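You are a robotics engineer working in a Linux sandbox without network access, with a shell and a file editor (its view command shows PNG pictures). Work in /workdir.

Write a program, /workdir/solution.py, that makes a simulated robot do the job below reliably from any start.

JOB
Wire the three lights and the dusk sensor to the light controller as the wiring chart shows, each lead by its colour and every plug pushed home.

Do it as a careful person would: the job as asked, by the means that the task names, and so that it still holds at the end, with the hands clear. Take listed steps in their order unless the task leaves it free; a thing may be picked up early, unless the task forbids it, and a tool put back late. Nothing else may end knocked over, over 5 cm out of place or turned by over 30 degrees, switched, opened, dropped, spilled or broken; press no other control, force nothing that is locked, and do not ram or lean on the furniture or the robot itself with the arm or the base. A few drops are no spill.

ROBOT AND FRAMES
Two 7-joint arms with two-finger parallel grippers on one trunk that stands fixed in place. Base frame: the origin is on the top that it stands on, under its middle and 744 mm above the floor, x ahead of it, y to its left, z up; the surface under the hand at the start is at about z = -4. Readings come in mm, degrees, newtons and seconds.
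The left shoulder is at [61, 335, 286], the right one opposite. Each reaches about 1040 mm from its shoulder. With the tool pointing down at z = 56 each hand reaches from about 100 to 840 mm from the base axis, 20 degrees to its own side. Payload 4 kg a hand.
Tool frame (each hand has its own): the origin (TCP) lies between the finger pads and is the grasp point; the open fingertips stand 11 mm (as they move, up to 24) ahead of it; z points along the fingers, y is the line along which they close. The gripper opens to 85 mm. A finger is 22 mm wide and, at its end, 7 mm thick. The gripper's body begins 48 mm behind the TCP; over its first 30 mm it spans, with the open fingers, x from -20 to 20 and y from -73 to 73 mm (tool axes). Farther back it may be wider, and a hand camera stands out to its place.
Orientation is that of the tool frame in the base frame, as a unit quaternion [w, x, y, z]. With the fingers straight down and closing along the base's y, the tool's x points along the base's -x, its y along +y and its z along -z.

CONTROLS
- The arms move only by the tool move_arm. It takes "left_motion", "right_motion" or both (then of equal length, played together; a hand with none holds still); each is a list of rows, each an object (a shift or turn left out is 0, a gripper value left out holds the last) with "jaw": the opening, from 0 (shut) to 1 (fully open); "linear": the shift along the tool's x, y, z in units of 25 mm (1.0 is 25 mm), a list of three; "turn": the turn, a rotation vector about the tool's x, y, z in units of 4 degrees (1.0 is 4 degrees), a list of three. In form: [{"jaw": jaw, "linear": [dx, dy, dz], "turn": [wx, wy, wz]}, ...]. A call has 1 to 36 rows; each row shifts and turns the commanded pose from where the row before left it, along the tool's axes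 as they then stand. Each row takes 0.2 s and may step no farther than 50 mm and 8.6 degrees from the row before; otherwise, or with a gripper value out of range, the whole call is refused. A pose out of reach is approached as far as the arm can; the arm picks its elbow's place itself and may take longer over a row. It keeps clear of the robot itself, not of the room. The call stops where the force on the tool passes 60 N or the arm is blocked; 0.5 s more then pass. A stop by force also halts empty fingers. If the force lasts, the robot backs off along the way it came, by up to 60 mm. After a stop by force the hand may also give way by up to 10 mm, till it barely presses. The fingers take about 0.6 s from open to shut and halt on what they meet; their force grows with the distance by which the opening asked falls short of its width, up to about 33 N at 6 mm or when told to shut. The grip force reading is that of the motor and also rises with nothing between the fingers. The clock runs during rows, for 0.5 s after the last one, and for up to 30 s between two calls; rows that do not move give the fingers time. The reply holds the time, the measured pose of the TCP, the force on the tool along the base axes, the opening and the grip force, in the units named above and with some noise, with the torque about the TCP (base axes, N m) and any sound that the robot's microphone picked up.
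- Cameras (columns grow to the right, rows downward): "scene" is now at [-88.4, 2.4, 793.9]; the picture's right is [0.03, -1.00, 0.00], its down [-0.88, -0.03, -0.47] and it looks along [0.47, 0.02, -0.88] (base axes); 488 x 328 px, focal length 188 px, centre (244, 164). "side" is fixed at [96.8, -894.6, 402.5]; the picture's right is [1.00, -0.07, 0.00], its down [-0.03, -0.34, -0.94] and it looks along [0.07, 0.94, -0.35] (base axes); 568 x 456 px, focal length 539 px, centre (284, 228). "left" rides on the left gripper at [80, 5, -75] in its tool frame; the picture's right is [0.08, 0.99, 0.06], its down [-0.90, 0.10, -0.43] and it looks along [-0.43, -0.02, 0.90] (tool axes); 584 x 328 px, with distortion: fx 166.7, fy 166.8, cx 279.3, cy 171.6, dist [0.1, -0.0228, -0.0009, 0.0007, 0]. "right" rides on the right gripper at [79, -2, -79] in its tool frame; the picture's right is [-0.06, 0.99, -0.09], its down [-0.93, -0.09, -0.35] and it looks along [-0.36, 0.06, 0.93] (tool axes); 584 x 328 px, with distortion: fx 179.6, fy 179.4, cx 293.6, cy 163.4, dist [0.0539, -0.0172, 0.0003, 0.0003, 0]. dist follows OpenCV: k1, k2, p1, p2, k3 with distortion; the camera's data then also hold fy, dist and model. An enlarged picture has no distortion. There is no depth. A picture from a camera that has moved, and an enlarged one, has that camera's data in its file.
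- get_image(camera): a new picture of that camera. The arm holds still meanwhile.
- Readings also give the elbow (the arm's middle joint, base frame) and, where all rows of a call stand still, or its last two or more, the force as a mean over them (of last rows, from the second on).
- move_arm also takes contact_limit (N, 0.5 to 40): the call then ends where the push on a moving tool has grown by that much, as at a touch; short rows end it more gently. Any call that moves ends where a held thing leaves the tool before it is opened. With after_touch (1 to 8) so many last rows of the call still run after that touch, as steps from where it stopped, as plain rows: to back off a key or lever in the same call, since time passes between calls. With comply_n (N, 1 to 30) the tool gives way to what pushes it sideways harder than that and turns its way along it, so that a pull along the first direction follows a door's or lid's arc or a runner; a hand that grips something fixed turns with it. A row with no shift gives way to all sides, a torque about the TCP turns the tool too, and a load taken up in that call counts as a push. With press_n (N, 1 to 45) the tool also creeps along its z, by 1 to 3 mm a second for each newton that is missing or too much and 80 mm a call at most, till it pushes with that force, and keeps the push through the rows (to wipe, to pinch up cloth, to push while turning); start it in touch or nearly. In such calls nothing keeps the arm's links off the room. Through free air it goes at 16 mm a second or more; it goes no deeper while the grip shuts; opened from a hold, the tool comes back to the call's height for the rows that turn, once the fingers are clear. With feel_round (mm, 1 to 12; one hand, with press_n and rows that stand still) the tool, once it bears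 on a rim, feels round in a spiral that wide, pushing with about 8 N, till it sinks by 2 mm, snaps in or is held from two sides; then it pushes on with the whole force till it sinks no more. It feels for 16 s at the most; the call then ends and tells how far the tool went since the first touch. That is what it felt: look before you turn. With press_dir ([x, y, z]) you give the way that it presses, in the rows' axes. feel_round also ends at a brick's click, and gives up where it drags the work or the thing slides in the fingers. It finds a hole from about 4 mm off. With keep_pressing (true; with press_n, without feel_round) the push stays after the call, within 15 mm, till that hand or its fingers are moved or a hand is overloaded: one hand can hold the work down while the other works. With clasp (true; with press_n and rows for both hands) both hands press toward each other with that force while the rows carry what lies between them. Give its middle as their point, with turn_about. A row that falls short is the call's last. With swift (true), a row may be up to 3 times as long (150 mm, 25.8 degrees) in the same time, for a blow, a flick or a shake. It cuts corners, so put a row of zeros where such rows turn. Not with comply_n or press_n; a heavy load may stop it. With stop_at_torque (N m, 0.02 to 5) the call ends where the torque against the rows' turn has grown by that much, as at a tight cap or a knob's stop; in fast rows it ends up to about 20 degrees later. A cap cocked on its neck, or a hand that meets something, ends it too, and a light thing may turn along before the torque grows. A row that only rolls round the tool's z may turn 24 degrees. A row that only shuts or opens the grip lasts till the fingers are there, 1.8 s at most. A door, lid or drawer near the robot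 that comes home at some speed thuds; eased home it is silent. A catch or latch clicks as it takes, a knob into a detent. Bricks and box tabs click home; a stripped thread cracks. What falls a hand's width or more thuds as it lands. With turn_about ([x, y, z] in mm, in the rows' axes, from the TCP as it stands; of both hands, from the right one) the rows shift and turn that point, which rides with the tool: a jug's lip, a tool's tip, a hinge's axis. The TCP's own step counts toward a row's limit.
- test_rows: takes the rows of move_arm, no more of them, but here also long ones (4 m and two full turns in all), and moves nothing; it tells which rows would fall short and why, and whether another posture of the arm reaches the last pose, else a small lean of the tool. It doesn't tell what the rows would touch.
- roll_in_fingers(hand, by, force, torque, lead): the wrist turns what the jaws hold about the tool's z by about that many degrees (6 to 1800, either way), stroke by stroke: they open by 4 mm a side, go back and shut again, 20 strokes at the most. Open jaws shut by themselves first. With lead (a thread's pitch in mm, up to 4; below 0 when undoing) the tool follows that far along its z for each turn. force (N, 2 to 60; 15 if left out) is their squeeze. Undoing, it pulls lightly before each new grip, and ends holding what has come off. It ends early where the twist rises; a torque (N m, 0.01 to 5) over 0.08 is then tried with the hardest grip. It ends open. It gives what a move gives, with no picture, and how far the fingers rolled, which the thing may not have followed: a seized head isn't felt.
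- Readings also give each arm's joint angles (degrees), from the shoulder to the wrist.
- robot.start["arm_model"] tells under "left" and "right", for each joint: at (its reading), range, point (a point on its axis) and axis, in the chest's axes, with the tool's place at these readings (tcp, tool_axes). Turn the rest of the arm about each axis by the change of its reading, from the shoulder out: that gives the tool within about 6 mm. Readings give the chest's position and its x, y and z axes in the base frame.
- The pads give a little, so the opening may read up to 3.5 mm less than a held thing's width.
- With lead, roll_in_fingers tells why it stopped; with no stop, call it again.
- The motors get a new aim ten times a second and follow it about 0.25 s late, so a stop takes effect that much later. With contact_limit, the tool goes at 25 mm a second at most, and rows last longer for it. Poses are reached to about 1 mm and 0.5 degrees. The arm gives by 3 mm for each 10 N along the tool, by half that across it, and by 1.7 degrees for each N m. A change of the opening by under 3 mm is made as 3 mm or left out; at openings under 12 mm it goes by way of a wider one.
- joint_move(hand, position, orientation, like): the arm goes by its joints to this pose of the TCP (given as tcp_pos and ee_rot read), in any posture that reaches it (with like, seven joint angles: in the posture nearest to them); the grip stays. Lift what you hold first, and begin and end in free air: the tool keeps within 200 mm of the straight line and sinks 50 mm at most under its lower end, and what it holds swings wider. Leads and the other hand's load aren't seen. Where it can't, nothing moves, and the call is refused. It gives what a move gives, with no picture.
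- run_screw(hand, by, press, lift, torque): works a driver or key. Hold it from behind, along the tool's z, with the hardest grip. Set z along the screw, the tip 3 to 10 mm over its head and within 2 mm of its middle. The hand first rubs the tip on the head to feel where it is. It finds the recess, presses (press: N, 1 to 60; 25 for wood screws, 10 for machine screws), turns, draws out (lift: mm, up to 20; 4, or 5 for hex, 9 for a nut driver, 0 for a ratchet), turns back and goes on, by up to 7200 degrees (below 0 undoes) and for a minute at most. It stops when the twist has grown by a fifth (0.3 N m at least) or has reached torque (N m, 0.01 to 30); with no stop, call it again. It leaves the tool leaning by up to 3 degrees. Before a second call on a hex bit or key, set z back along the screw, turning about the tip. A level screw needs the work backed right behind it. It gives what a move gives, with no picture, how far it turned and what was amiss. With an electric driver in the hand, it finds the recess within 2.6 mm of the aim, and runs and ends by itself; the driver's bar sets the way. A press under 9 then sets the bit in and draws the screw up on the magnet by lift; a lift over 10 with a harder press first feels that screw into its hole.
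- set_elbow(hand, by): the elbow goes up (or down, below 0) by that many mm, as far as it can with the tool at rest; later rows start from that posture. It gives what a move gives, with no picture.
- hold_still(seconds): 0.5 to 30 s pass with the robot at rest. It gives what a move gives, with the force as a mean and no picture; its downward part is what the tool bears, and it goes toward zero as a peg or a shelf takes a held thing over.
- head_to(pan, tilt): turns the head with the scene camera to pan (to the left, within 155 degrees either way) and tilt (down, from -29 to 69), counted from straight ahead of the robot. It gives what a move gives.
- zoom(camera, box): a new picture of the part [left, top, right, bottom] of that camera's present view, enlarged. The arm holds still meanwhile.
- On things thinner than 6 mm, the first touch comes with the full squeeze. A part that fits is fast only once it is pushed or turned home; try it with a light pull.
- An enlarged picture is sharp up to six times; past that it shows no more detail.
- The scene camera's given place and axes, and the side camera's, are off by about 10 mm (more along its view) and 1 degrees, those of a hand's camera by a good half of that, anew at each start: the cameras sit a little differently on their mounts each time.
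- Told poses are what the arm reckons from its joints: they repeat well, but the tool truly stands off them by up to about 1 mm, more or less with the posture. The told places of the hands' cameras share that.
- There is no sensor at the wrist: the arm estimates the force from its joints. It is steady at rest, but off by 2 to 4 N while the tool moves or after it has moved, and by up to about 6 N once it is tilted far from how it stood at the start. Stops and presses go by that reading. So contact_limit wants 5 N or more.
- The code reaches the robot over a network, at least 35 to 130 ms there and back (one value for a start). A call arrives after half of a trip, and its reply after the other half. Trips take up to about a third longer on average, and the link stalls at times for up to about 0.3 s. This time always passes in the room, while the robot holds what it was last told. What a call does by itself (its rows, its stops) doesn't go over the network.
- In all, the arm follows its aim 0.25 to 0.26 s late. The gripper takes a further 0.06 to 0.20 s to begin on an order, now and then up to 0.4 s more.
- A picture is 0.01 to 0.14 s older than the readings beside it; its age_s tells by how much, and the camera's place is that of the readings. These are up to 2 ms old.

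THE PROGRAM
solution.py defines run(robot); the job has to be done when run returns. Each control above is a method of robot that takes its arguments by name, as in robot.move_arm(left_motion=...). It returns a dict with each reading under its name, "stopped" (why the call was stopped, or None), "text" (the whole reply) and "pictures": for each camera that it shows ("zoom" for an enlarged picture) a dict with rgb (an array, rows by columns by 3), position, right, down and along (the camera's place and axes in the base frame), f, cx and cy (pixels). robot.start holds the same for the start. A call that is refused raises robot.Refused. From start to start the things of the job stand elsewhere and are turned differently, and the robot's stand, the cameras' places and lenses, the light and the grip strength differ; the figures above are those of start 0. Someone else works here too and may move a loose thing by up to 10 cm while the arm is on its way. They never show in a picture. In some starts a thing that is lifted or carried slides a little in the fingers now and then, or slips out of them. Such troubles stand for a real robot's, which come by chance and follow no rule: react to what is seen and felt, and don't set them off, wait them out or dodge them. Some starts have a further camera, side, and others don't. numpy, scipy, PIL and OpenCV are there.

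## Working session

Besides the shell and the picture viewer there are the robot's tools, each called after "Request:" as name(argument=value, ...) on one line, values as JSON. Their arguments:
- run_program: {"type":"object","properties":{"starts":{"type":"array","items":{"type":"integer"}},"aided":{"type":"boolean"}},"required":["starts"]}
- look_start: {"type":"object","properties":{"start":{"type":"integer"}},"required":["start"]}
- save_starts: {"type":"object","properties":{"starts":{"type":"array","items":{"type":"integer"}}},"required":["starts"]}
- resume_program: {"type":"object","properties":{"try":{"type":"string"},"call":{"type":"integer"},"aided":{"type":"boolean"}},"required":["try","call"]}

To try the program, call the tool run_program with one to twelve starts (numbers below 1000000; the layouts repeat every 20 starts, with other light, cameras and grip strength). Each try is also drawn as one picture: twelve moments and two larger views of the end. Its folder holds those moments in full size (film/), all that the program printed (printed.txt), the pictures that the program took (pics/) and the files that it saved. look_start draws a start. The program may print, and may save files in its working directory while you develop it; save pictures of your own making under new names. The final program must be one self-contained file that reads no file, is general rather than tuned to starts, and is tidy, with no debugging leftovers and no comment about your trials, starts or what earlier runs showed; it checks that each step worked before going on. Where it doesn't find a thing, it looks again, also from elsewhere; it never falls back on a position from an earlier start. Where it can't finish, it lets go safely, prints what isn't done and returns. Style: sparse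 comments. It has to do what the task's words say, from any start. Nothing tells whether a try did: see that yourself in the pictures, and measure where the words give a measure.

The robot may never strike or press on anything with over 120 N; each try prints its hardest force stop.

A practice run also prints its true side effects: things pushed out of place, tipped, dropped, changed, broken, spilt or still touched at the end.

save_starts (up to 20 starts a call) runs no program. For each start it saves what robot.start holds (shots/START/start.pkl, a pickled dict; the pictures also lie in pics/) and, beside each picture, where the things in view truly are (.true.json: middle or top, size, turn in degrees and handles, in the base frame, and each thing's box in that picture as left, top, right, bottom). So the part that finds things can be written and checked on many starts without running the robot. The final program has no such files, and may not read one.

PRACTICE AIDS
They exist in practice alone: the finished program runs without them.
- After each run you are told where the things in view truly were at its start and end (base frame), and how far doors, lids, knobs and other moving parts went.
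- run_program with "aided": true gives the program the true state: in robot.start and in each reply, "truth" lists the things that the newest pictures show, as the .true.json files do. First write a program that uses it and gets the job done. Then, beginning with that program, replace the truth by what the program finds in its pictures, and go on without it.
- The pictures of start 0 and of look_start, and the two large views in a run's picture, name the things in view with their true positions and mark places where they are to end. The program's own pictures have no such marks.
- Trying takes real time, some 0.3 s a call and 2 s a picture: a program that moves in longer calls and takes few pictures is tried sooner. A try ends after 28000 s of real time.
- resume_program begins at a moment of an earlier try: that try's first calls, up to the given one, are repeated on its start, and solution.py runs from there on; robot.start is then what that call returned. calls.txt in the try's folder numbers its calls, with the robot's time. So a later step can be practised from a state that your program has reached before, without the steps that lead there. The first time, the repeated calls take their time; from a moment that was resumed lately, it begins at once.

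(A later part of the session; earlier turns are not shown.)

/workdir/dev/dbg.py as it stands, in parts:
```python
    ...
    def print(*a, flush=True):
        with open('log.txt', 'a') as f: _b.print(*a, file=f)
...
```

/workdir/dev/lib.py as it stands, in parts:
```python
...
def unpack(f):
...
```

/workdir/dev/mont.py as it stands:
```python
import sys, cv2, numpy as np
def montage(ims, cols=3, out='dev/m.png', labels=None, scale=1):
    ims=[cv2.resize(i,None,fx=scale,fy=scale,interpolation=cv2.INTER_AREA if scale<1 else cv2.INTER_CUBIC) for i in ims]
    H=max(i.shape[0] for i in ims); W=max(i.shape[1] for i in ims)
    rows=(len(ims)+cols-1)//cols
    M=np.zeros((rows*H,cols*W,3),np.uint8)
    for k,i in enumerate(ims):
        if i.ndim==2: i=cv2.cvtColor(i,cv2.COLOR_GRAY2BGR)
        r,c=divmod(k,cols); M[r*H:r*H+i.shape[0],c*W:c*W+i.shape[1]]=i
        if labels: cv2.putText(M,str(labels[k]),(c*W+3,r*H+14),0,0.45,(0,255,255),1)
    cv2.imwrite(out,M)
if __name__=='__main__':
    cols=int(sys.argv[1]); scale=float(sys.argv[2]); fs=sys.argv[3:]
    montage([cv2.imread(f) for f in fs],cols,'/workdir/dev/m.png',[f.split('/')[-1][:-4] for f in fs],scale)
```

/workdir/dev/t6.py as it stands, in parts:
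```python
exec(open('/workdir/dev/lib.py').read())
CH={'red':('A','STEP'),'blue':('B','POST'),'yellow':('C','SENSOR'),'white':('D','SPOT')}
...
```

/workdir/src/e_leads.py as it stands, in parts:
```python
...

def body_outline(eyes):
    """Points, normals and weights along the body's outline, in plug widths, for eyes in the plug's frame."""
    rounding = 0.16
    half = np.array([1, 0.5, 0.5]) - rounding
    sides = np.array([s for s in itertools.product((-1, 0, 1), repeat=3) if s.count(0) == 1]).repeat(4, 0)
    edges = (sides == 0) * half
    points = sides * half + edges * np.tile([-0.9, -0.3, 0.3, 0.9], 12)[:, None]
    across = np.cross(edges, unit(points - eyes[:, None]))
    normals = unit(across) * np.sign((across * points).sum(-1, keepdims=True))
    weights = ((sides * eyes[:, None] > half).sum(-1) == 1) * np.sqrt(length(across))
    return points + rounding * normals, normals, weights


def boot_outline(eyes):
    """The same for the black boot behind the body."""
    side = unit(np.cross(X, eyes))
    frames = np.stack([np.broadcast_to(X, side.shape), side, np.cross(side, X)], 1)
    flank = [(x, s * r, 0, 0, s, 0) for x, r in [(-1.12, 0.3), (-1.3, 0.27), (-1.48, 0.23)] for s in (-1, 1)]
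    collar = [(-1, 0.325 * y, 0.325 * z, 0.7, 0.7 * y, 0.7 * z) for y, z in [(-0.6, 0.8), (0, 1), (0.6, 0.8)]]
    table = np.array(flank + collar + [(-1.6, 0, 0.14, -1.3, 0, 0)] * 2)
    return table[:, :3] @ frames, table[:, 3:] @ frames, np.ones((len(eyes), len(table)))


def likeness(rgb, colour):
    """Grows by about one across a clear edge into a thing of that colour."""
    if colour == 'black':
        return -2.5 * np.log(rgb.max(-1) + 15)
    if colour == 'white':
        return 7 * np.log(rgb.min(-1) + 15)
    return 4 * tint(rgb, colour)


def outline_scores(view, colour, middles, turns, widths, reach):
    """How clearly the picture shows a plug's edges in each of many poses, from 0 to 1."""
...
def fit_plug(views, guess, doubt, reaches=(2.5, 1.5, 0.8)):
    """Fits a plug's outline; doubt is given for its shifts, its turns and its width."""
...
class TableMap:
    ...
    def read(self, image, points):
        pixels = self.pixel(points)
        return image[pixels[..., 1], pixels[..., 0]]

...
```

View /workdir/dev/m.png

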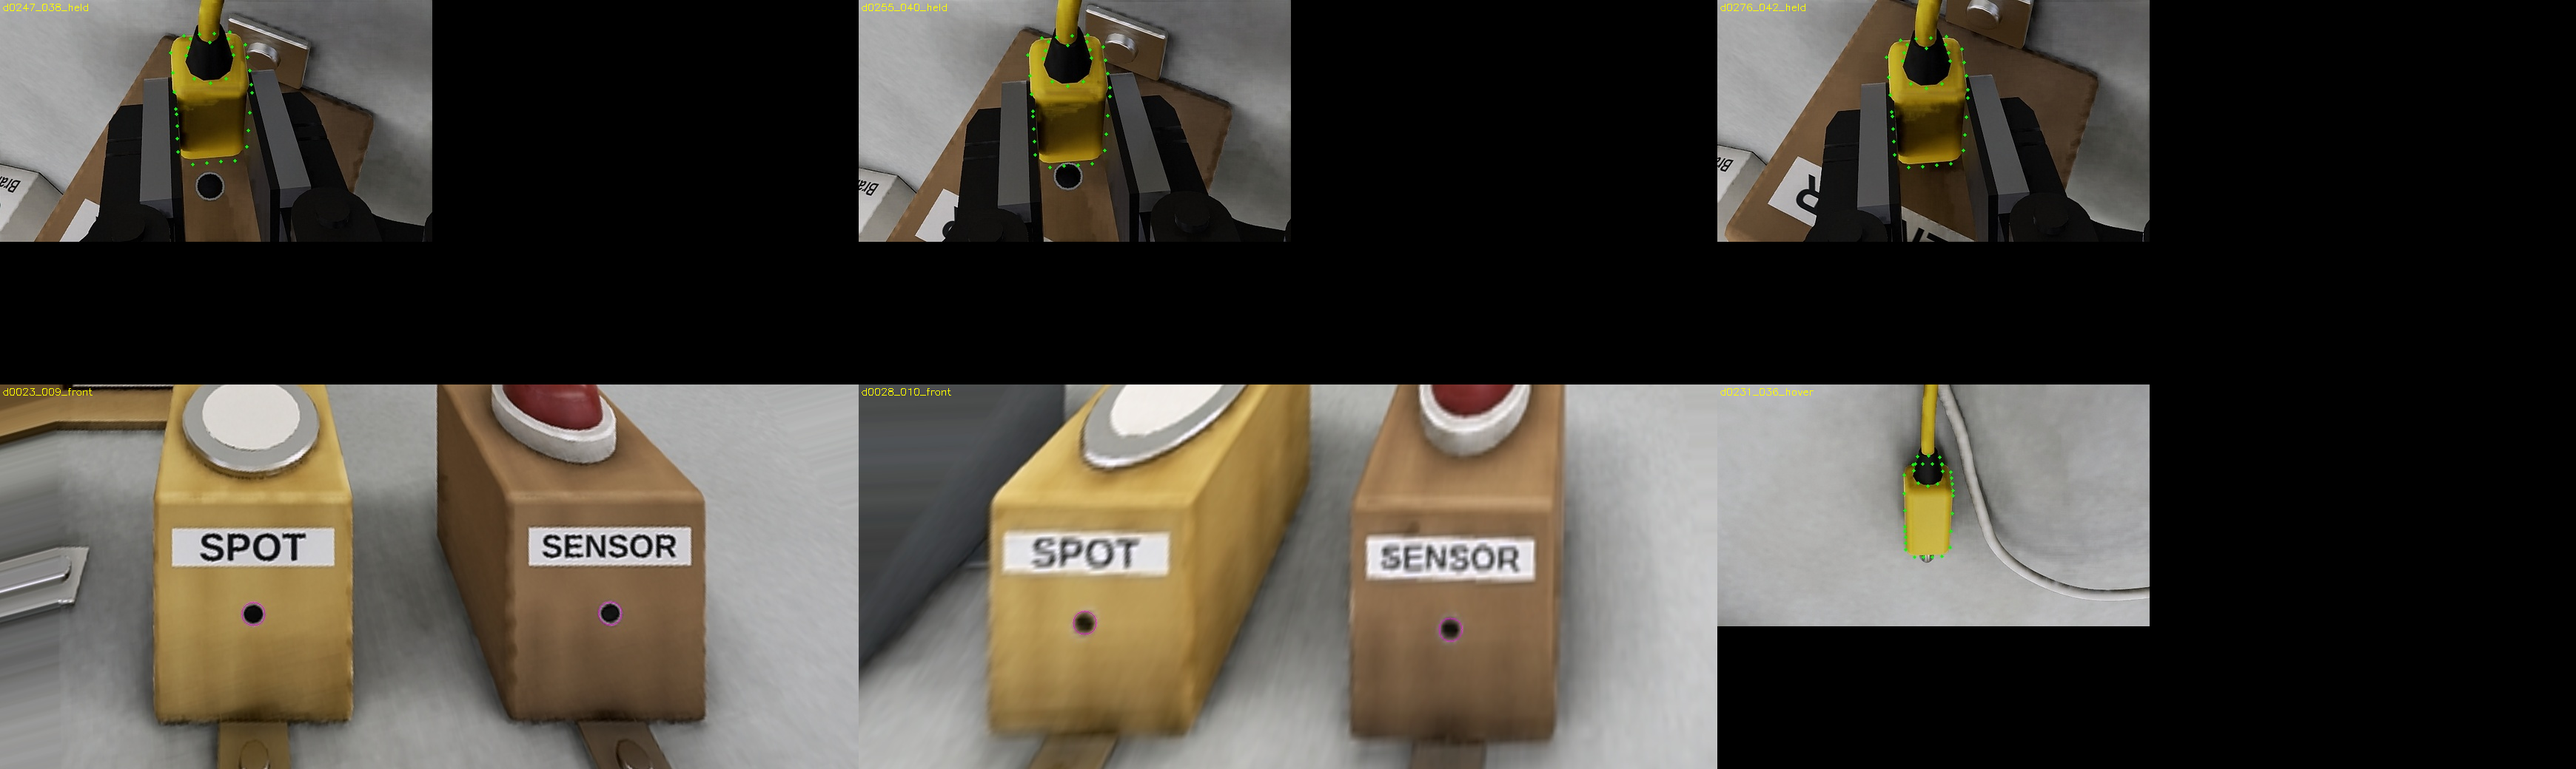

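```bash
cd /workdir && cat > dev/t11.py <<'EOF'
exec(open('/workdir/dev/lib.py').read())
from scipy.optimize import minimize
data=[]
for d,w in (('220',15.2),('203',15.7),('202',17.1)):
    for f in sorted(glob.glob(f'/workdir/runs/012_start{d}/*hover.pkl'))[:5]+sorted(glob.glob(f'/workdir/runs/012_start{d}/*held.pkl'))[:4]:
        v,p,g=unpack(f)
        if p.score>0.85: data.append((f,v,p,w))
src=open('/workdir/src/e_leads.py').read()
part=src[src.index('def body_outline'):src.index('def likeness')]
def trial(r,L,boot=None):
    s=part.replace('rounding = 0.16',f'rounding = {r}').replace('[1, 0.5, 0.5]',f'[{L}, 0.5, 0.5]').replace('(-1, 0.325',f'(-{L}, 0.325')
    exec(s,globals()); out=[]
    for f,v,p,w in data:
        q=fit_plug([v],p,(.7,.5,.7,1.5,2,1,.3),(0.8,0.4))
        out.append((outline_scores(v,q.colour,q.middle[None],q.turn[None],np.array([q.width]),0.35)[0],q.width-w,'held' in f))
    o=np.array(out); h=o[:,2]>0
    print(r,L,'hover',o[~h,:2].mean(0).round(3).tolist(),'held',o[h,:2].mean(0).round(3).tolist())
for r,L in [(.16,1),(.1,1),(.22,1),(.28,1),(.16,.96),(.22,.96),(.16,1.04)]: trial(r,L)
EOF
python3 dev/t11.py; grep -h "   grip " runs/012_start202/log.txt | head -3; for s in 220 202 203; do grep -A1 "heard: snap" runs/012_start$s/log.txt | grep push | awk '{printf "%s/%s ", $4, $6}'; echo; done; grep -h ' seat ' runs/012_start220/log.txt | cut -c1-150; grep -h ' ease ' runs/012_start2*/log.txt | wc -l
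```

```text
0.16 1 hover [0.865, -0.106] held [0.784, 0.097]
0.1 1 hover [0.85, -0.284] held [0.752, -0.096]
0.22 1 hover [0.838, -0.004] held [0.759, 0.232]
0.28 1 hover [0.827, -0.01] held [0.731, 0.301]
0.16 0.96 hover [0.806, -0.02] held [0.744, 0.145]
0.22 0.96 hover [0.768, 0.024] held [0.692, 0.262]
0.16 1.04 hover [0.848, -0.241] held [0.764, 0.049]
[83 133s]   grip 0 18.5 [-1.9 -0.2  1.5] [0.5 0.3 0.4]
[125 189s]   grip 0 17.0 [-1.4  0.1  0.3] [-0.2  0.4  0.3]
[171 254s]   grip 0 17.0 [-0.4 -0.7  0.2] [-0.3 -0.5  0.4]
12.08/1.45 12.82/1.12 17.66/0.4 12.15/1.96 13.5/2.0 11.46/1.63 13.1/-0.4 14.28/1.32 
10.23/-0.88 13.55/0.51 12.97/-0.32 18.13/-3.17 8.87/-4.15 11.13/1.0 9.92/-0.16 
36.42/-0.15 26.45/0.24 28.32/0.1 25.83/0.56 25.83/1.25 25.59/-0.88 
[570 829s]   seat white score 0.96 fill 1.0 w 15.35 [ 0.5 -0.3 -0. ] [-1.  -0.3 -0.1] true (array([ 0.7, -0.5, -0.3]), 15.0)
[571 829s]   seat yellow score 0.92 fill 1.0 w 15.45 [0.7 0.2 0. ] [ 1.1 -0.2 -0.4] true (array([ 0.9, -0.2, -0.5]), 15.0)
[572 829s]   seat red score 0.95 fill 1.0 w 15.42 [ 0.9 -0.3 -0. ] [0.1 0.1 0.1] true (array([ 1.3, -0.3,  0.8]), 15.0)
[573 829s]   seat blue score 0.93 fill 1.0 w 15.34 [ 0.2 -0.7  0. ] [ 0.1 -0.2  0.4] true (array([ 1.4, -0.7,  1. ]), 15.0)
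[574 829s]   seat white score 0.94 fill 1.0 w 15.36 [ 0.6 -0.1 -0. ] [-1.8 -0.4  0. ] true (array([ 0.7, -0.8,  1.3]), 15.0)
[575 829s]   seat red score 0.96 fill 1.0 w 15.37 [ 1.4 -0.1 -0. ] [-0.  -0.1  0.1] true (array([ 1.6, -0.3, -0.2]), 15.0)
[576 829s]   seat blue score 0.93 fill 1.0 w 15.39 [ 1.1 -0.6 -0. ] [-1.6  0.1  0.1] true (array([ 1.6, -1.1,  0.6]), 15.0)
[577 829s]   seat yellow score 0.94 fill 1.0 w 15.39 [ 0.  -0.1 -0.1] [-0.7 -0.1 -0.2] true (array([ 0.8, -0.3,  0.4]), 15.0)
34
```

```bash
cd /workdir && wc -l src/*.py && cat src/a_base.py src/b_view.py src/d_sockets.py
```

```text
   87 src/a_base.py
  101 src/b_view.py
   99 src/c_chart.py
  119 src/d_sockets.py
  209 src/e_leads.py
  142 src/f_space.py
  317 src/g_arm.py
  117 src/h_site.py
  191 src/i_plans.py
  333 src/j_job.py
 1715 total
"""Wires three lights and a dusk sensor to their controller as the wiring chart shows."""
import itertools
from collections import Counter
from dataclasses import dataclass, replace

import cv2
import numpy as np
from scipy import ndimage
from scipy.optimize import least_squares, linear_sum_assignment
from scipy.sparse import coo_matrix
from scipy.sparse.csgraph import dijkstra
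from scipy.spatial.distance import cdist
from scipy.spatial.transform import Rotation

HANDS = ('left', 'right')
CAMERAS = (*HANDS, 'scene')
COLOURS = ('red', 'blue', 'yellow', 'white')
LETTERS = ('A', 'B', 'C', 'D')
# Each device's height over its socket, and the spans of its lamp or dome: inward, to the left and up.
SHAPES = {'POST': (122, (2, 76), (-36, 36), (120, 176)), 'STEP': (100, (-7, 0), (-33, 33), (38, 90)),
          'SPOT': (45, (4, 72), (-32, 32), (40, 52)), 'SENSOR': (45, (11, 62), (-24, 24), (40, 78))}
DEVICES = tuple(SHAPES)
HUES = {'red': 0, 'yellow': 49, 'green': 160, 'blue': 221}
X, Y, Z = np.eye(3)
DOWN = np.diag([-1., 1, -1])


class Trouble(Exception):
    """A step did not work."""


# ---------------------------------------------------------------- geometry

def unit(v):
    v = np.asarray(v, float)
    return v / np.maximum(np.linalg.norm(v, axis=-1, keepdims=True), 1e-9)


def length(v):
    return np.linalg.norm(v, axis=-1)


def spin(axis, degrees):
    """Rotation matrices about one axis, for any array of angles."""
    x, y, z = unit(axis)
    k = np.array([[0, -z, y], [z, 0, -x], [-y, x, 0]])
    a = np.radians(np.asarray(degrees, float))[..., None, None]
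    return np.eye(3) + np.sin(a) * k + (1 - np.cos(a)) * (k @ k)


def apply(R, v):
    return np.einsum('...ij,...j->...i', R, v)


def compose(outer, inner):
    return outer[0] + outer[1] @ inner[0], outer[1] @ inner[1]


def inverse(pose):
    return -pose[1].T @ pose[0], pose[1].T


def wrap(degrees):
    return (degrees + 180) % 360 - 180


def heading(v):
    return np.degrees(np.arctan2(v[1], v[0]))


def grid(origin, across, down, columns, rows):
    return origin + np.asarray(columns)[None, :, None] * across + np.asarray(rows)[:, None, None] * down


def around(point, radius):
    return point + radius * np.vstack([np.eye(3), -np.eye(3)])


def arc_lengths(line):
    return np.append(0, np.cumsum(length(np.diff(line, axis=0))))


def way_back(before, node):
    path = [node]
    while before[path[-1]] >= 0:
        path.append(before[path[-1]])
    return path
# ---------------------------------------------------------------- pictures

@dataclass
class View:
    """A picture with its camera; the rows of axes are right, down and along."""
    camera: str
    position: np.ndarray
    axes: np.ndarray
    focal: np.ndarray
    centre: np.ndarray
    radial: tuple
    rgb: np.ndarray

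    @classmethod
    def of(cls, camera, picture):
        axes = np.array([picture[k] for k in ('right', 'down', 'along')], float)
        dist = picture.get('dist')
        return cls(camera, np.array(picture['position'], float), axes,
                   np.array([picture['f'], picture.get('fy') or picture['f']]),
                   np.array([picture['cx'], picture['cy']]) - 0.5,
                   (0, 0) if dist is None else tuple(dist[:2]), balanced(picture['rgb']))

    @property
    def size(self):
        return np.array(self.rgb.shape[1::-1])

    def moved(self, p, R):
        return replace(self, position=p + R @ self.position, axes=self.axes @ R.T)

    def corrected(self, error):
        turn = Rotation.from_rotvec(error[3:], degrees=True).as_matrix()
        return replace(self, position=self.position + error[:3] @ self.axes, axes=turn @ self.axes)

    def project(self, points):
        d = (np.asarray(points, float) - self.position) @ self.axes.T
        xy = d[..., :2] / np.maximum(d[..., 2:], 1e-2)
        r2 = np.minimum((xy ** 2).sum(-1, keepdims=True), 4)
        return self.centre + self.focal * xy * (1 + self.radial[0] * r2 + self.radial[1] * r2 ** 2)

    def ray(self, pixels):
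        xy = bent = (np.asarray(pixels, float) - self.centre) / self.focal
        for _ in range(6):
            r2 = np.minimum((xy ** 2).sum(-1, keepdims=True), 4)
            xy = bent / (1 + self.radial[0] * r2 + self.radial[1] * r2 ** 2)
        return unit(xy @ self.axes[:2] + self.axes[2])

    def on_plane(self, pixels, point, normal=Z):
        ray = self.ray(pixels)
        return self.position + ray * (((point - self.position) @ normal) / (ray @ normal))[..., None]

    def shows(self, points, border=0):
        uv = self.project(points)
        return ((uv >= border) & (uv <= self.size - 1 - border)).all(-1)

    def sample(self, points, image=None):
        uv = np.clip(self.project(points), -9, 9999).astype('f4')
        return cv2.remap(self.rgb if image is None else image, uv, None, cv2.INTER_LINEAR,
                         borderMode=cv2.BORDER_REPLICATE)


def balanced(rgb):
    """Takes out the colour cast, judged by the picture's greyish parts."""
    rgb = np.asarray(rgb, 'f4')
    pixels = rgb[::4, ::4].reshape(-1, 3)
    pixels = pixels[(pixels.min(1) > 70) & (pixels.min(1) > 0.72 * pixels.max(1))]
    if len(pixels) < 50:
        return rgb
    pixels = pixels[pixels.sum(1) >= np.median(pixels.sum(1))]
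    return rgb / np.median(pixels / pixels.mean(1, keepdims=True), 0)


def blur(image, sigma):
    return cv2.GaussianBlur(np.asarray(image, 'f4'), (0, 0), sigma)


def disc(diameter):
    return cv2.getStructuringElement(cv2.MORPH_ELLIPSE, (int(diameter) | 1,) * 2)


def tint(rgb, colour):
    """Saturation, counted only near the colour's hue."""
    hue = cv2.cvtColor(rgb, cv2.COLOR_RGB2HSV)[..., 0]
    reach = {'green': 45, 'blue': 35}.get(colour, 20)
    near = np.clip((reach - np.abs(wrap(hue - HUES[colour]))) / 10, 0, 1)
    return near * np.ptp(rgb, axis=-1) / (rgb.max(-1) + 15)


def blobs(mask, least):
    """The pixels (column, row) of each connected patch, largest first."""
    _, labels, stats, _ = cv2.connectedComponentsWithStats(mask.astype('u1'))
    order = [i for i in np.argsort(-stats[:, 4]) if i and stats[i, 4] >= least]
    return [np.argwhere(labels == i)[:, ::-1] for i in order]


def oblong(points):
    """Middle, long direction, length and width of the rectangle round level points."""
    corners = cv2.boxPoints(cv2.minAreaRect(points[:, :2].astype('f4'))).astype(float)
    short, long = sorted([corners[1] - corners[0], corners[2] - corners[1]], key=length)
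    return np.append(corners.mean(0), points[0, 2]), np.append(unit(long), 0), length(long), length(short)


# ---------------------------------------------------------------- sockets

@dataclass
class Frame:
    """A level frame whose axes run inward, to the left and up."""
    origin: np.ndarray
    inward: np.ndarray

    @property
    def left(self):
        return np.cross(Z, self.inward)

    @property
    def axes(self):
        return np.array([self.inward, self.left, Z])

    def at(self, inward=0, left=0, up=0):
        return self.origin + np.stack(np.broadcast_arrays(inward, left, up), -1) @ self.axes

    def local(self, points):
        return (points - self.origin) @ self.axes.T

    def box(self, *spans):
        return self.at(*np.mean(spans, 1)), self.axes, np.ptp(spans, axis=1) / 2

    def corners(self, *spans):
        return self.at(*np.array(list(itertools.product(*spans))).T)


@dataclass
class Sighting:
    """A socket's hole in the pixels of one view."""
    name: str
    view: View
    hole: np.ndarray


def find_holes(front, scale):
    """Round black spots in a squared-up picture of the fronts."""
    light = np.log(front.max(-1) + 12)
    spot = blur(light, 3.5 * scale) - blur(light, 1.4 * scale)
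    rows, columns = np.mgrid[-8 * scale:8 * scale + 1, -8 * scale:8 * scale + 1]
    radius = np.hypot(rows, columns) / scale
    holes = []
    for row, column in np.argwhere((spot == ndimage.maximum_filter(spot, 8 * scale)) & (spot > 0.13)):
        patch = np.exp(cv2.getRectSubPix(light, radius.shape, (float(column), float(row))))
        core, ring = np.median(patch[radius < 1.5]), np.percentile(patch[(radius > 6) & (radius < 8)], [3, 50, 97])
        dark = (patch <= (core + ring[1]) / 2) & (radius < 6)
        size = np.sqrt(dark.sum() / np.pi) / scale
        if 1.6 < size < 5 and ring[2] - ring[0] < 0.7 * (ring[1] - core):
            pixels = np.column_stack([columns[dark], rows[dark]])
            if length(pixels - pixels.mean(0)).max() / scale < 1.2 * size + 0.5:
                holes.append(pixels.mean(0) + [column, row])
    return holes


def label_ink(front, hole, scale):
    """The lettering on the white label over a hole, or None."""
    pale = blur(front.min(-1), 0.7)
    column, row = hole.astype(int)
    near = np.s_[max(row - 32 * scale, 0):max(row - 14 * scale, 1), max(column - 10 * scale, 0):column + 10 * scale]
    paper, paint = np.percentile(pale[near], 88), pale[max(row - 7 * scale, 0), column]
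    if paper < 1.3 * paint:
        return None
    white = ndimage.binary_fill_holes(cv2.morphologyEx((pale > (paper + paint) / 2).astype('u1'), cv2.MORPH_CLOSE, disc(3)))
    patches = ndimage.label(cv2.morphologyEx(white.astype('u1'), cv2.MORPH_OPEN, np.ones((6 * scale + 1,) * 2)))[0]
    if not patches[near].any():
        return None
    label = patches == np.bincount(patches[near].ravel())[1:].argmax() + 1
    pixels = np.argwhere(label)[:, ::-1]
    wide, tall = np.ptp(pixels, axis=0) / scale
    if not (14 < wide < 85 and 9 < tall < 26 and abs(pixels[:, 0].mean() - column) < 2.5 * scale):
        return None
    return ndimage.binary_erosion(label, iterations=scale) & (pale < 0.6 * paper)


def sight_sockets(view, front, reach, names):
    """Name and pixel of each labelled socket that lies about in the plane of a front."""
    scale = 4
    points = grid(front.origin, -front.left, -Z, np.arange(-reach, reach, 1 / scale), np.arange(-75, 55, 1 / scale))
    picture = view.sample(points)
    holes = [hole for hole in find_holes(picture, scale) if (hole > 0).all() and (hole < picture.shape[1::-1]).all()]
    found = [(hole, ink) for hole in holes if (ink := label_ink(picture, hole, scale)) is not None]
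    dbg_image('front', dbg_marks(picture, [f[0] for f in found]))
    if not 0 < len(found) <= len(names):
        return []
    return [(word, view.project(points[0, 0] - hole @ np.array([front.left, Z]) / scale))
            for word, (hole, _) in zip(read_words([ink for _, ink in found], names), found) if word]


def adjust(sightings, bench):
    """Solves for the plane of the fronts, the holes in it and each camera's mounting error."""
    names = sorted({s.name for s in sightings})
    which = [names.index(s.name) for s in sightings]
    cameras = [CAMERAS.index(s.view.camera) for s in sightings]
    axes, eyes = np.array([s.view.axes for s in sightings]), np.array([s.view.position for s in sightings])
    rays = apply(axes, np.array([s.view.ray(s.hole) for s in sightings]))
    first = {s.name: bench.local(s.view.on_plane(s.hole, bench.origin, bench.inward))[1] for s in sightings}
    guess = np.concatenate([np.zeros(20), *[(first[name], 40) for name in names]])
    doubt = np.concatenate([np.repeat([5, 0.6, 5, 0.6, 12, 1], 3), [30, 3], np.tile([100, 20], len(names))])

    def unpack(x):
        front = Frame(bench.at(x[18]), spin(Z, x[19]) @ bench.inward)
        return x[:18].reshape(3, 6), front, front.at(0, x[20::2], x[21::2])

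    def misses(x):
        errors, _, holes = unpack(x)
        seen = apply(axes, holes[which] - eyes) - errors[cameras, :3]
        return np.cross(rays, Rotation.from_rotvec(errors[cameras, 3:], degrees=True).apply(seen))

    x = guess
    for loss in ('linear', 'soft_l1'):
        x = least_squares(lambda x: np.append(misses(x) / 0.3, (x - guess) / doubt), x, loss=loss, f_scale=3, x_scale=doubt).x
    miss = length(misses(x))
    if miss.max() > 2:
        dbg('outlier', sightings[miss.argmax()].name, miss.max())
        return adjust([s for k, s in enumerate(sightings) if k != miss.argmax()], bench)
    errors, front, holes = unpack(x)
    return dict(zip(CAMERAS, errors)), front, dict(zip(names, holes)), sightings
```

```bash
cd /workdir && cat src/e_leads.py src/f_space.py
```

```text
# ---------------------------------------------------------------- plugs and cords

@dataclass
class Plug:
    """A plug's body, twice as long as wide; the columns of turn are the pin's direction, left and up."""
    colour: str
    middle: np.ndarray
    turn: np.ndarray
    width: float
    score: float = 0

    @property
    def pose(self):
        return self.middle, self.turn

    @property
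    def pin(self):
        return self.turn[:, 0]

    @property
    def tail(self):
        return self.middle - 1.7 * self.width * self.pin


def body_outline(eyes):
    """Points, normals and weights along the body's outline, in plug widths, for eyes in the plug's frame."""
    rounding = 0.16
    half = np.array([1, 0.5, 0.5]) - rounding
    sides = np.array([s for s in itertools.product((-1, 0, 1), repeat=3) if s.count(0) == 1]).repeat(4, 0)
    edges = (sides == 0) * half
    points = sides * half + edges * np.tile([-0.9, -0.3, 0.3, 0.9], 12)[:, None]
    across = np.cross(edges, unit(points - eyes[:, None]))
    normals = unit(across) * np.sign((across * points).sum(-1, keepdims=True))
    weights = ((sides * eyes[:, None] > half).sum(-1) == 1) * np.sqrt(length(across))
    return points + rounding * normals, normals, weights


def boot_outline(eyes):
    """The same for the black boot behind the body."""
    side = unit(np.cross(X, eyes))
    frames = np.stack([np.broadcast_to(X, side.shape), side, np.cross(side, X)], 1)
    flank = [(x, s * r, 0, 0, s, 0) for x, r in [(-1.12, 0.3), (-1.3, 0.27), (-1.48, 0.23)] for s in (-1, 1)]
    collar = [(-1, 0.325 * y, 0.325 * z, 0.7, 0.7 * y, 0.7 * z) for y, z in [(-0.6, 0.8), (0, 1), (0.6, 0.8)]]
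    table = np.array(flank + collar + [(-1.6, 0, 0.14, -1.3, 0, 0)] * 2)
    return table[:, :3] @ frames, table[:, 3:] @ frames, np.ones((len(eyes), len(table)))


def likeness(rgb, colour):
    """Grows by about one across a clear edge into a thing of that colour."""
    if colour == 'black':
        return -2.5 * np.log(rgb.max(-1) + 15)
    if colour == 'white':
        return 7 * np.log(rgb.min(-1) + 15)
    return 4 * tint(rgb, colour)


def outline_scores(view, colour, middles, turns, widths, reach):
    """How clearly the picture shows a plug's edges in each of many poses, from 0 to 1."""
    back = np.swapaxes(turns, 1, 2)
    eyes = apply(back, view.position - middles) / widths[:, None]
    scores = 0
    for outline, shade, share in [(body_outline, colour, 0.65), (boot_outline, 'black', 0.35)]:
        points, normals, weights = outline(eyes)
        inside, outside = (likeness(view.sample(middles[:, None] + (points * widths[:, None, None] + step * normals) @ back), shade)
                           for step in (-reach, reach))
        contrast = np.maximum(np.tanh(inside - outside), -0.2)
        scores = scores + share * (contrast * weights).sum(1) / weights.sum(1)
    return scores


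def filling(view, plug):
    """The share of a plug's body that shows its colour."""
    offsets = np.array(list(itertools.product(np.linspace(-0.4, 0.8, 5), (-0.3, 0, 0.3), (0, 0.3))))
    rgb = view.sample((plug.middle + plug.width * offsets @ plug.turn.T)[None])
    if plug.colour != 'white':
        return np.mean(tint(rgb, plug.colour) > 0.25)
    return np.mean((np.ptp(rgb, axis=-1) < 0.2 * rgb.max(-1)) & (rgb.min(-1) > 0.6 * rgb.min(-1).max()))


def fit_plug(views, guess, doubt, reaches=(2.5, 1.5, 0.8)):
    """Fits a plug's outline; doubt is given for its shifts, its turns and its width."""
    random, doubt = np.random.default_rng(0), np.array(doubt) + 1e-6

    def plugs(x):
        return (guess.middle + x[:, :3] @ guess.turn.T, guess.turn @ Rotation.from_rotvec(x[:, 3:6], degrees=True).as_matrix(),
                guess.width + x[:, 6])

    def scores(x, reach):
        return np.mean([outline_scores(view, guess.colour, *plugs(x * doubt), reach) for view in views], 0)

    x = random.normal(0, 1, (400, 7))
    for reach in np.repeat(reaches, 3):
        best = x[np.argsort(0.01 * (x * x).sum(1) - scores(x, reach))[:25]]
        x = random.multivariate_normal(best.mean(0), 1.3 * np.cov(best.T) + 0.002 * np.eye(7), 200)
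    x = best.mean(0, keepdims=True)
    return Plug(guess.colour, *[part[0] for part in plugs(x * doubt)], scores(x, 1.5)[0])


def cord_mask(rgb, colour):
    if colour == 'white':
        pale = blur(rgb.min(-1), 0.9)
        table = cv2.resize(cv2.medianBlur(np.minimum(pale, 255).astype('u1')[::3, ::3], 21), pale.shape[::-1])
        mask = (pale > 1.09 * cv2.morphologyEx(pale, cv2.MORPH_OPEN, disc(11))) & (pale > table + 0.16 * (225. - table))
    else:
        mask = tint(blur(rgb, 0.7), colour) > 0.38
    _, labels, stats, _ = cv2.connectedComponentsWithStats(mask.astype('u1'))
    return mask & (stats[:, 4] > 30)[labels]


def black_spots(rgb, valid):
    light = blur(rgb.max(-1), 1.5) + 1
    shade = light / cv2.morphologyEx(light, cv2.MORPH_CLOSE, np.ones((19, 19)))
    spots = (shade == cv2.erode(shade, np.ones((13, 13)))) & (shade < 0.5) & valid
    return np.argwhere(spots)[np.argsort(shade[spots])[:30], ::-1]


def plug_at(spot, views, width):
    """The loose plug whose boot shows as a black spot on the table, or None."""
    view = min(views, key=lambda view: np.abs(view.project(spot) / view.size - 0.5).max())
    turns = spin(Z, np.arange(0, 720, 10))
    middles = view.on_plane(view.project(spot), spot + 5.5 * Z) + turns[:, :, 0] * np.repeat([1.25, 1.45], 36)[:, None] * width
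    scores = np.array([outline_scores(view, colour, middles, turns, np.full(72, width), 3) for colour in COLOURS])
    shade, k = np.unravel_index(scores.argmax(), scores.shape)
    if scores.max() < 0.42:
        return None
    plug = fit_plug([view], Plug(COLOURS[shade], middles[k], turns[k], width), (2, 2, 0, 0, 0, 6, 0.6), (2.2, 1.3))
    dbg_found(plug, view)
    return plug if plug.score > 0.6 and filling(view, plug) > 0.65 else None


class TableMap:
    """Part of the table as if seen from straight above, a millimetre to the pixel."""

    def __init__(self, frame, ahead, behind, aside):
        self.frame = Frame(frame.at(ahead, aside, 3), frame.inward)
        self.rgb = np.zeros((ahead + behind, 2 * aside, 3), 'f4')
        self.seen = np.zeros(self.rgb.shape[:2], bool)
        self.cords, self.plugs = {}, []

    def place(self, pixels):
        return self.frame.at(-pixels[..., 1], -pixels[..., 0])

    def pixel(self, points):
        return np.clip(-self.frame.local(points)[..., 1::-1], 0, np.array(self.seen.shape[::-1]) - 1).round().astype(int)

    def read(self, image, points):
        pixels = self.pixel(points)
        return image[pixels[..., 1], pixels[..., 0]]

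    def points(self, step):
        rows, columns = self.seen.shape
        return self.place(np.moveaxis(np.mgrid[:rows:step, :columns:step][::-1], 0, -1) + step // 2)

    def add(self, views, blinds, width):
        """Takes in enlarged pictures that were all made from one place."""
        size = self.seen.shape[::-1]
        hidden = cv2.resize(blinds.hides(views[0].position, self.points(5)).astype('f4'), size) > 0.2
        fresh = np.zeros_like(hidden)
        for view in views:
            lens = np.array([[view.focal[0], 0, view.centre[0]], [0, view.focal[1], view.centre[1]], Z])
            warp = lens @ view.axes @ np.column_stack([-self.frame.left, -self.frame.inward, self.frame.origin - view.position])
            flat = cv2.warpPerspective(np.dstack([view.rgb, np.ones(view.rgb.shape[:2], 'f4')]), warp, size,
                                       flags=cv2.INTER_LINEAR | cv2.WARP_INVERSE_MAP)
            ahead = np.add.outer(warp[2, 1] * np.arange(size[1]), warp[2, 0] * np.arange(size[0])) + warp[2, 2] > 0
            part = (flat[..., 3] > 0.99) & ahead & ~hidden & ~fresh
            self.rgb[part] = flat[part, :3]
            fresh |= part
        if not fresh.any():
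            raise Trouble('the table is not in view')
        self.seen |= fresh
        rgb = self.rgb[tuple(ndimage.distance_transform_edt(~fresh, return_distances=False, return_indices=True))]
        self.cords = {colour: np.where(fresh, cord_mask(rgb, colour), self.cords.get(colour, False)) for colour in COLOURS}
        found = self.plugs + [plug for boot in self.place(black_spots(rgb, fresh)) if (plug := plug_at(boot, views, width))]
        self.plugs = []
        for plug in sorted(found, key=lambda plug: -plug.score):
            if all(length(plug.middle - other.middle) > 13 for other in self.plugs):
                self.plugs.append(plug)

    def elbow_room(self, colour, points):
        """How far points are from the leads of other colours."""
        others = np.any([mask for name, mask in self.cords.items() if name != colour], 0)
        return self.read(cv2.distanceTransform((~others).astype('u1'), cv2.DIST_L2, 3), points)

    def trace(self, colour, posts, start=None, end=None):
        """The likeliest run of a cord between the posts; an end that is not given is where it was last seen."""
        cell = 3
        on = cv2.dilate(self.cords[colour].astype('u1'), disc(3))[::cell, ::cell] > 0
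        unseen = ~self.seen[::cell, ::cell]
        if on.sum() < 20:
            raise Trouble(f'the {colour} cord is not in view')
        if start is None:
            start = self.trace(colour, posts, self.place(cell * blobs(on, 1)[0][0]))[-1]
        solid = length((self.points(cell)[..., None, :] - posts)[..., :2]).min(-1) < 48
        toll, worth = (np.select([solid, on, unseen], values[:3], values[3]).ravel() for values in [(99, 1, 5, 30), (-9, 1, -0.4, -3)])
        index = np.arange(on.size).reshape(on.shape)
        a = np.tile(index[:-1, 1:-1].ravel(), 4)
        b = a + np.repeat([1, on.shape[1], on.shape[1] - 1, on.shape[1] + 1], len(a) // 4)
        graph = coo_matrix(((toll[a] + toll[b]) * np.repeat([1, 1.41], len(a) // 2), (a, b)), (on.size,) * 2)
        first = index[tuple(self.pixel(start)[::-1] // cell)]
        before = dijkstra(graph, directed=False, indices=first, return_predecessors=True)[1]
        if end is None:
            jump, worth = np.where(before < 0, first, before), np.where(before < 0, 0, worth)
            for _ in range(10):
                worth, jump = worth + worth[jump], jump[jump]
        last = worth.argmax() if end is None else index[tuple(self.pixel(end)[::-1] // cell)]
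        cells = np.column_stack(np.unravel_index(way_back(before, last)[::-1], on.shape))
        if len(cells) < 10:
            raise Trouble(f'the {colour} cord cannot be followed')
        return self.place(ndimage.gaussian_filter1d(cell * cells[:, ::-1].astype(float), 2, axis=0, mode='nearest'))
# ---------------------------------------------------------------- the robot's body and the room

class Kinematics:
    """One arm, reduced to its upright pose, where the joint axes run z, y, z, y, z, y, z."""

    def __init__(self, model, chest):
        self.limits = np.array(model['range'], float)
        self.points = np.array(model['point'] + [model['tcp']], float) + chest
        self.axes = unit(model['axis'])
        self.tool = np.array(model['tool_axes'], float).T
        points, turns = self.chain(-np.array(model['at']))
        self.signs = np.sign(apply(turns, self.axes).sum(1))
        self.axes = np.eye(3)[[2, 1, 2, 1, 2, 1, 2]] * self.signs[:, None]
        self.points, self.tool = points, turns[6] @ self.tool

    def chain(self, q):
        """Joint points, ending with the TCP, and each link's rotation."""
        q = np.asarray(q, float)
        R = np.eye(3)
        points, turns = [np.broadcast_to(self.points[0], q.shape[:-1] + (3,))], []
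        for j in range(7):
            R = R @ spin(self.axes[j], q[..., j])
            turns.append(R)
            points.append(points[-1] + R @ (self.points[j + 1] - self.points[j]))
        return np.stack(points, -2), np.stack(turns, -3)

    def pose(self, q):
        points, turns = self.chain(q)
        return points[..., 7, :], turns[..., 6, :, :] @ self.tool

    def postures(self, p, R, step=6, margin=4):
        """All joint vectors that reach a pose, sampled along the first joint."""
        P = self.points
        upper, fore = P[3, 2] - P[1, 2], P[5, 2] - P[3, 2]
        offset = P[5, 1] - P[2, 1]
        turn = R @ self.tool.T
        wrist = p - turn @ (P[7] - P[5])
        t1 = np.repeat(np.arange(-174., 175, step), 2)
        w = apply(spin([0, 0, 1], -t1), wrist - P[0]) - [0, P[2, 1] - P[0, 1], P[1, 2] - P[0, 2]]
        with np.errstate(invalid='ignore', divide='ignore'):
            t4 = self.signs[3] * np.arccos(((w * w).sum(1) - offset ** 2 - upper ** 2 - fore ** 2) / (2 * upper * fore))
            vx, vz = fore * np.sin(t4), upper + fore * np.cos(t4)
            ux = np.sqrt(vx ** 2 + offset ** 2 - w[:, 1] ** 2) * np.resize([1, -1], len(t1))
        t3 = np.arctan2(w[:, 1], ux) - np.arctan2(offset, vx)
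        t2 = np.arctan2(w[:, 0], w[:, 2]) - np.arctan2(ux, vz)
        arm = np.column_stack([t1, np.degrees(t2), np.degrees(t3), np.degrees(t4)])[np.isfinite(ux)]
        M = turn
        for j in range(4):
            M = spin(np.abs(self.axes[j]), -arm[:, j]) @ M
        hand = np.degrees(np.column_stack([np.arctan2(M[:, 1, 2], M[:, 0, 2]), np.arccos(np.clip(M[:, 2, 2], -1, 1)),
                                           np.arctan2(M[:, 2, 1], -M[:, 2, 0])]))
        flipped = hand * [1, -1, 1] + [180, 0, 180]
        q = wrap(np.vstack([np.hstack([arm, hand]), np.hstack([arm, flipped])]) * self.signs)
        return q[self.slack(q) > margin]

    def spans(self, p, R):
        """Whether the wrist is neither too near the shoulder nor too far from it in all these poses."""
        stretch = length(p - length(self.points[7] - self.points[5]) * R[..., 2] - self.points[1])
        return 290 < stretch.min() and stretch.max() < 718

    def slack(self, q):
        return np.minimum(q - self.limits[:, 0], self.limits[:, 1] - q).min(-1)


def ball_row(start, end, radius, count):
    start, end = np.asarray(start, float)[..., None, :], np.asarray(end, float)[..., None, :]
    centres = start + np.linspace(0, 1, count)[:, None] * (end - start)
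    return np.concatenate([centres, np.full(centres.shape[:-1] + (1,), radius)], -1)


def finger_reach(gap):
    return 24 - 13 * (gap / 85) ** 2


def gripper_balls(gap):
    """The gripper in its tool frame, as rows of centre and radius."""
    y = gap / 2
    pad = [(7, 4, 4.5, 4.5), (4.5, 7, 18, 8), (4.5, 7, 32, 8), (4, 17, 51, 15)]
    finger = np.array([(x, y + out, finger_reach(gap) - back, r) for side, out, back, r in pad for x in (-side, side)]
                      + [(0, 15, -42, 22), (0, 38 + y / 2, -48, 20), (0, 46 + y / 3, -70, 22)])
    return np.vstack([finger, finger * [1, -1, 1, 1], [(0, 0, -88, 39), (0, 0, -120, 46), (-38, 0, -106, 27)]])


def hand_balls(p, R, gap):
    balls = np.vstack([gripper_balls(gap), [(0, 0, -160, 48), (79, 0, -98, 28), (55, 0, -118, 22),
                                            (54, -22, -155, 33), (54, 22, -155, 33)]])
    centres = p[..., None, :] + balls[:, :3] @ np.swapaxes(R, -1, -2)
    return np.concatenate([centres, np.broadcast_to(balls[:, 3:], centres.shape[:-1] + (1,))], -1)


def link_balls(points):
    """The upper arm, and the forearm with the wrist."""
    shoulder, elbow, wrist, flange = (points[..., j, :] for j in (1, 3, 5, 6))
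    return (np.concatenate([ball_row(shoulder, elbow, 58, 8), ball_row(elbow, elbow, 72, 1)], -2),
            np.concatenate([ball_row(elbow, wrist, 52, 7), ball_row(wrist, wrist, 64, 1),
                            ball_row(wrist, 0.3 * wrist + 0.7 * flange, 48, 4)], -2))


@dataclass
class Space:
    """Obstacles: balls, and boxes given as middle, axes and half sizes."""
    balls: np.ndarray
    boxes: list

    def plus(self, *balls):
        return Space(np.vstack([self.balls, *balls]), self.boxes)

    def distance(self, points):
        flat = points.reshape(-1, 3)
        gap = (cdist(flat, self.balls[:, :3]) - self.balls[:, 3]).min(1)
        for middle, axes, half in self.boxes:
            outside = np.maximum(np.abs((flat - middle) @ axes.T) - half, 0)
            gap = np.minimum(gap, np.sqrt((outside * outside) @ np.ones(3)))
        return gap.reshape(points.shape[:-1])

    def clearance(self, balls):
        return (self.distance(balls[..., :3]) - balls[..., 3]).min(-1)

    def hides(self, eye, points):
        rays = points.reshape(-1, 3) - eye
        far, to_ball = length(rays)[:, None], self.balls[:, :3] - eye
        along = (rays / far).astype('f4') @ to_ball.T.astype('f4')
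        tangent = np.sqrt(np.maximum(length(to_ball) ** 2 - self.balls[:, 3] ** 2, 0))
        hidden = ((tangent > 0) & (along > tangent) & (along < far + self.balls[:, 3] / 2)).any(1)
        for middle, axes, half in self.boxes:
            start, step = axes @ (eye - middle), rays @ axes.T + 1e-9
            a, b = (-half - start) / step, (half - start) / step
            hidden |= np.maximum(np.minimum(a, b).max(1), 0) < np.minimum(np.maximum(a, b).min(1), 1)
        return hidden.reshape(points.shape[:-1])


def robot_stand(feet):
    """The camera mast with its head, and the arms' fixed columns."""
    balls = [ball_row([0, 0, 5], [0, 0, 40], 56, 3), ball_row([0, 0, 110], [-135, 0, 700], 28, 24), [[-135, 0, 810, 125]]]
    base = Frame(np.zeros(3), X)
    boxes = [base.box((-109, 79), (-29, 29), (66, 114)), base.box((-700, -110), (-20, 20), (0, 560))]
    for x, y, _ in feet:
        balls += [ball_row([x, y, 10], [x, y, 240], 52, 10), ball_row([x, y, 286], [x, y, 286], 68, 1)]
        boxes.append(base.box((x - 58, x + 58), (y - 58, y + 58), (-9, 3)))
    return Space(np.vstack(balls), boxes)
```

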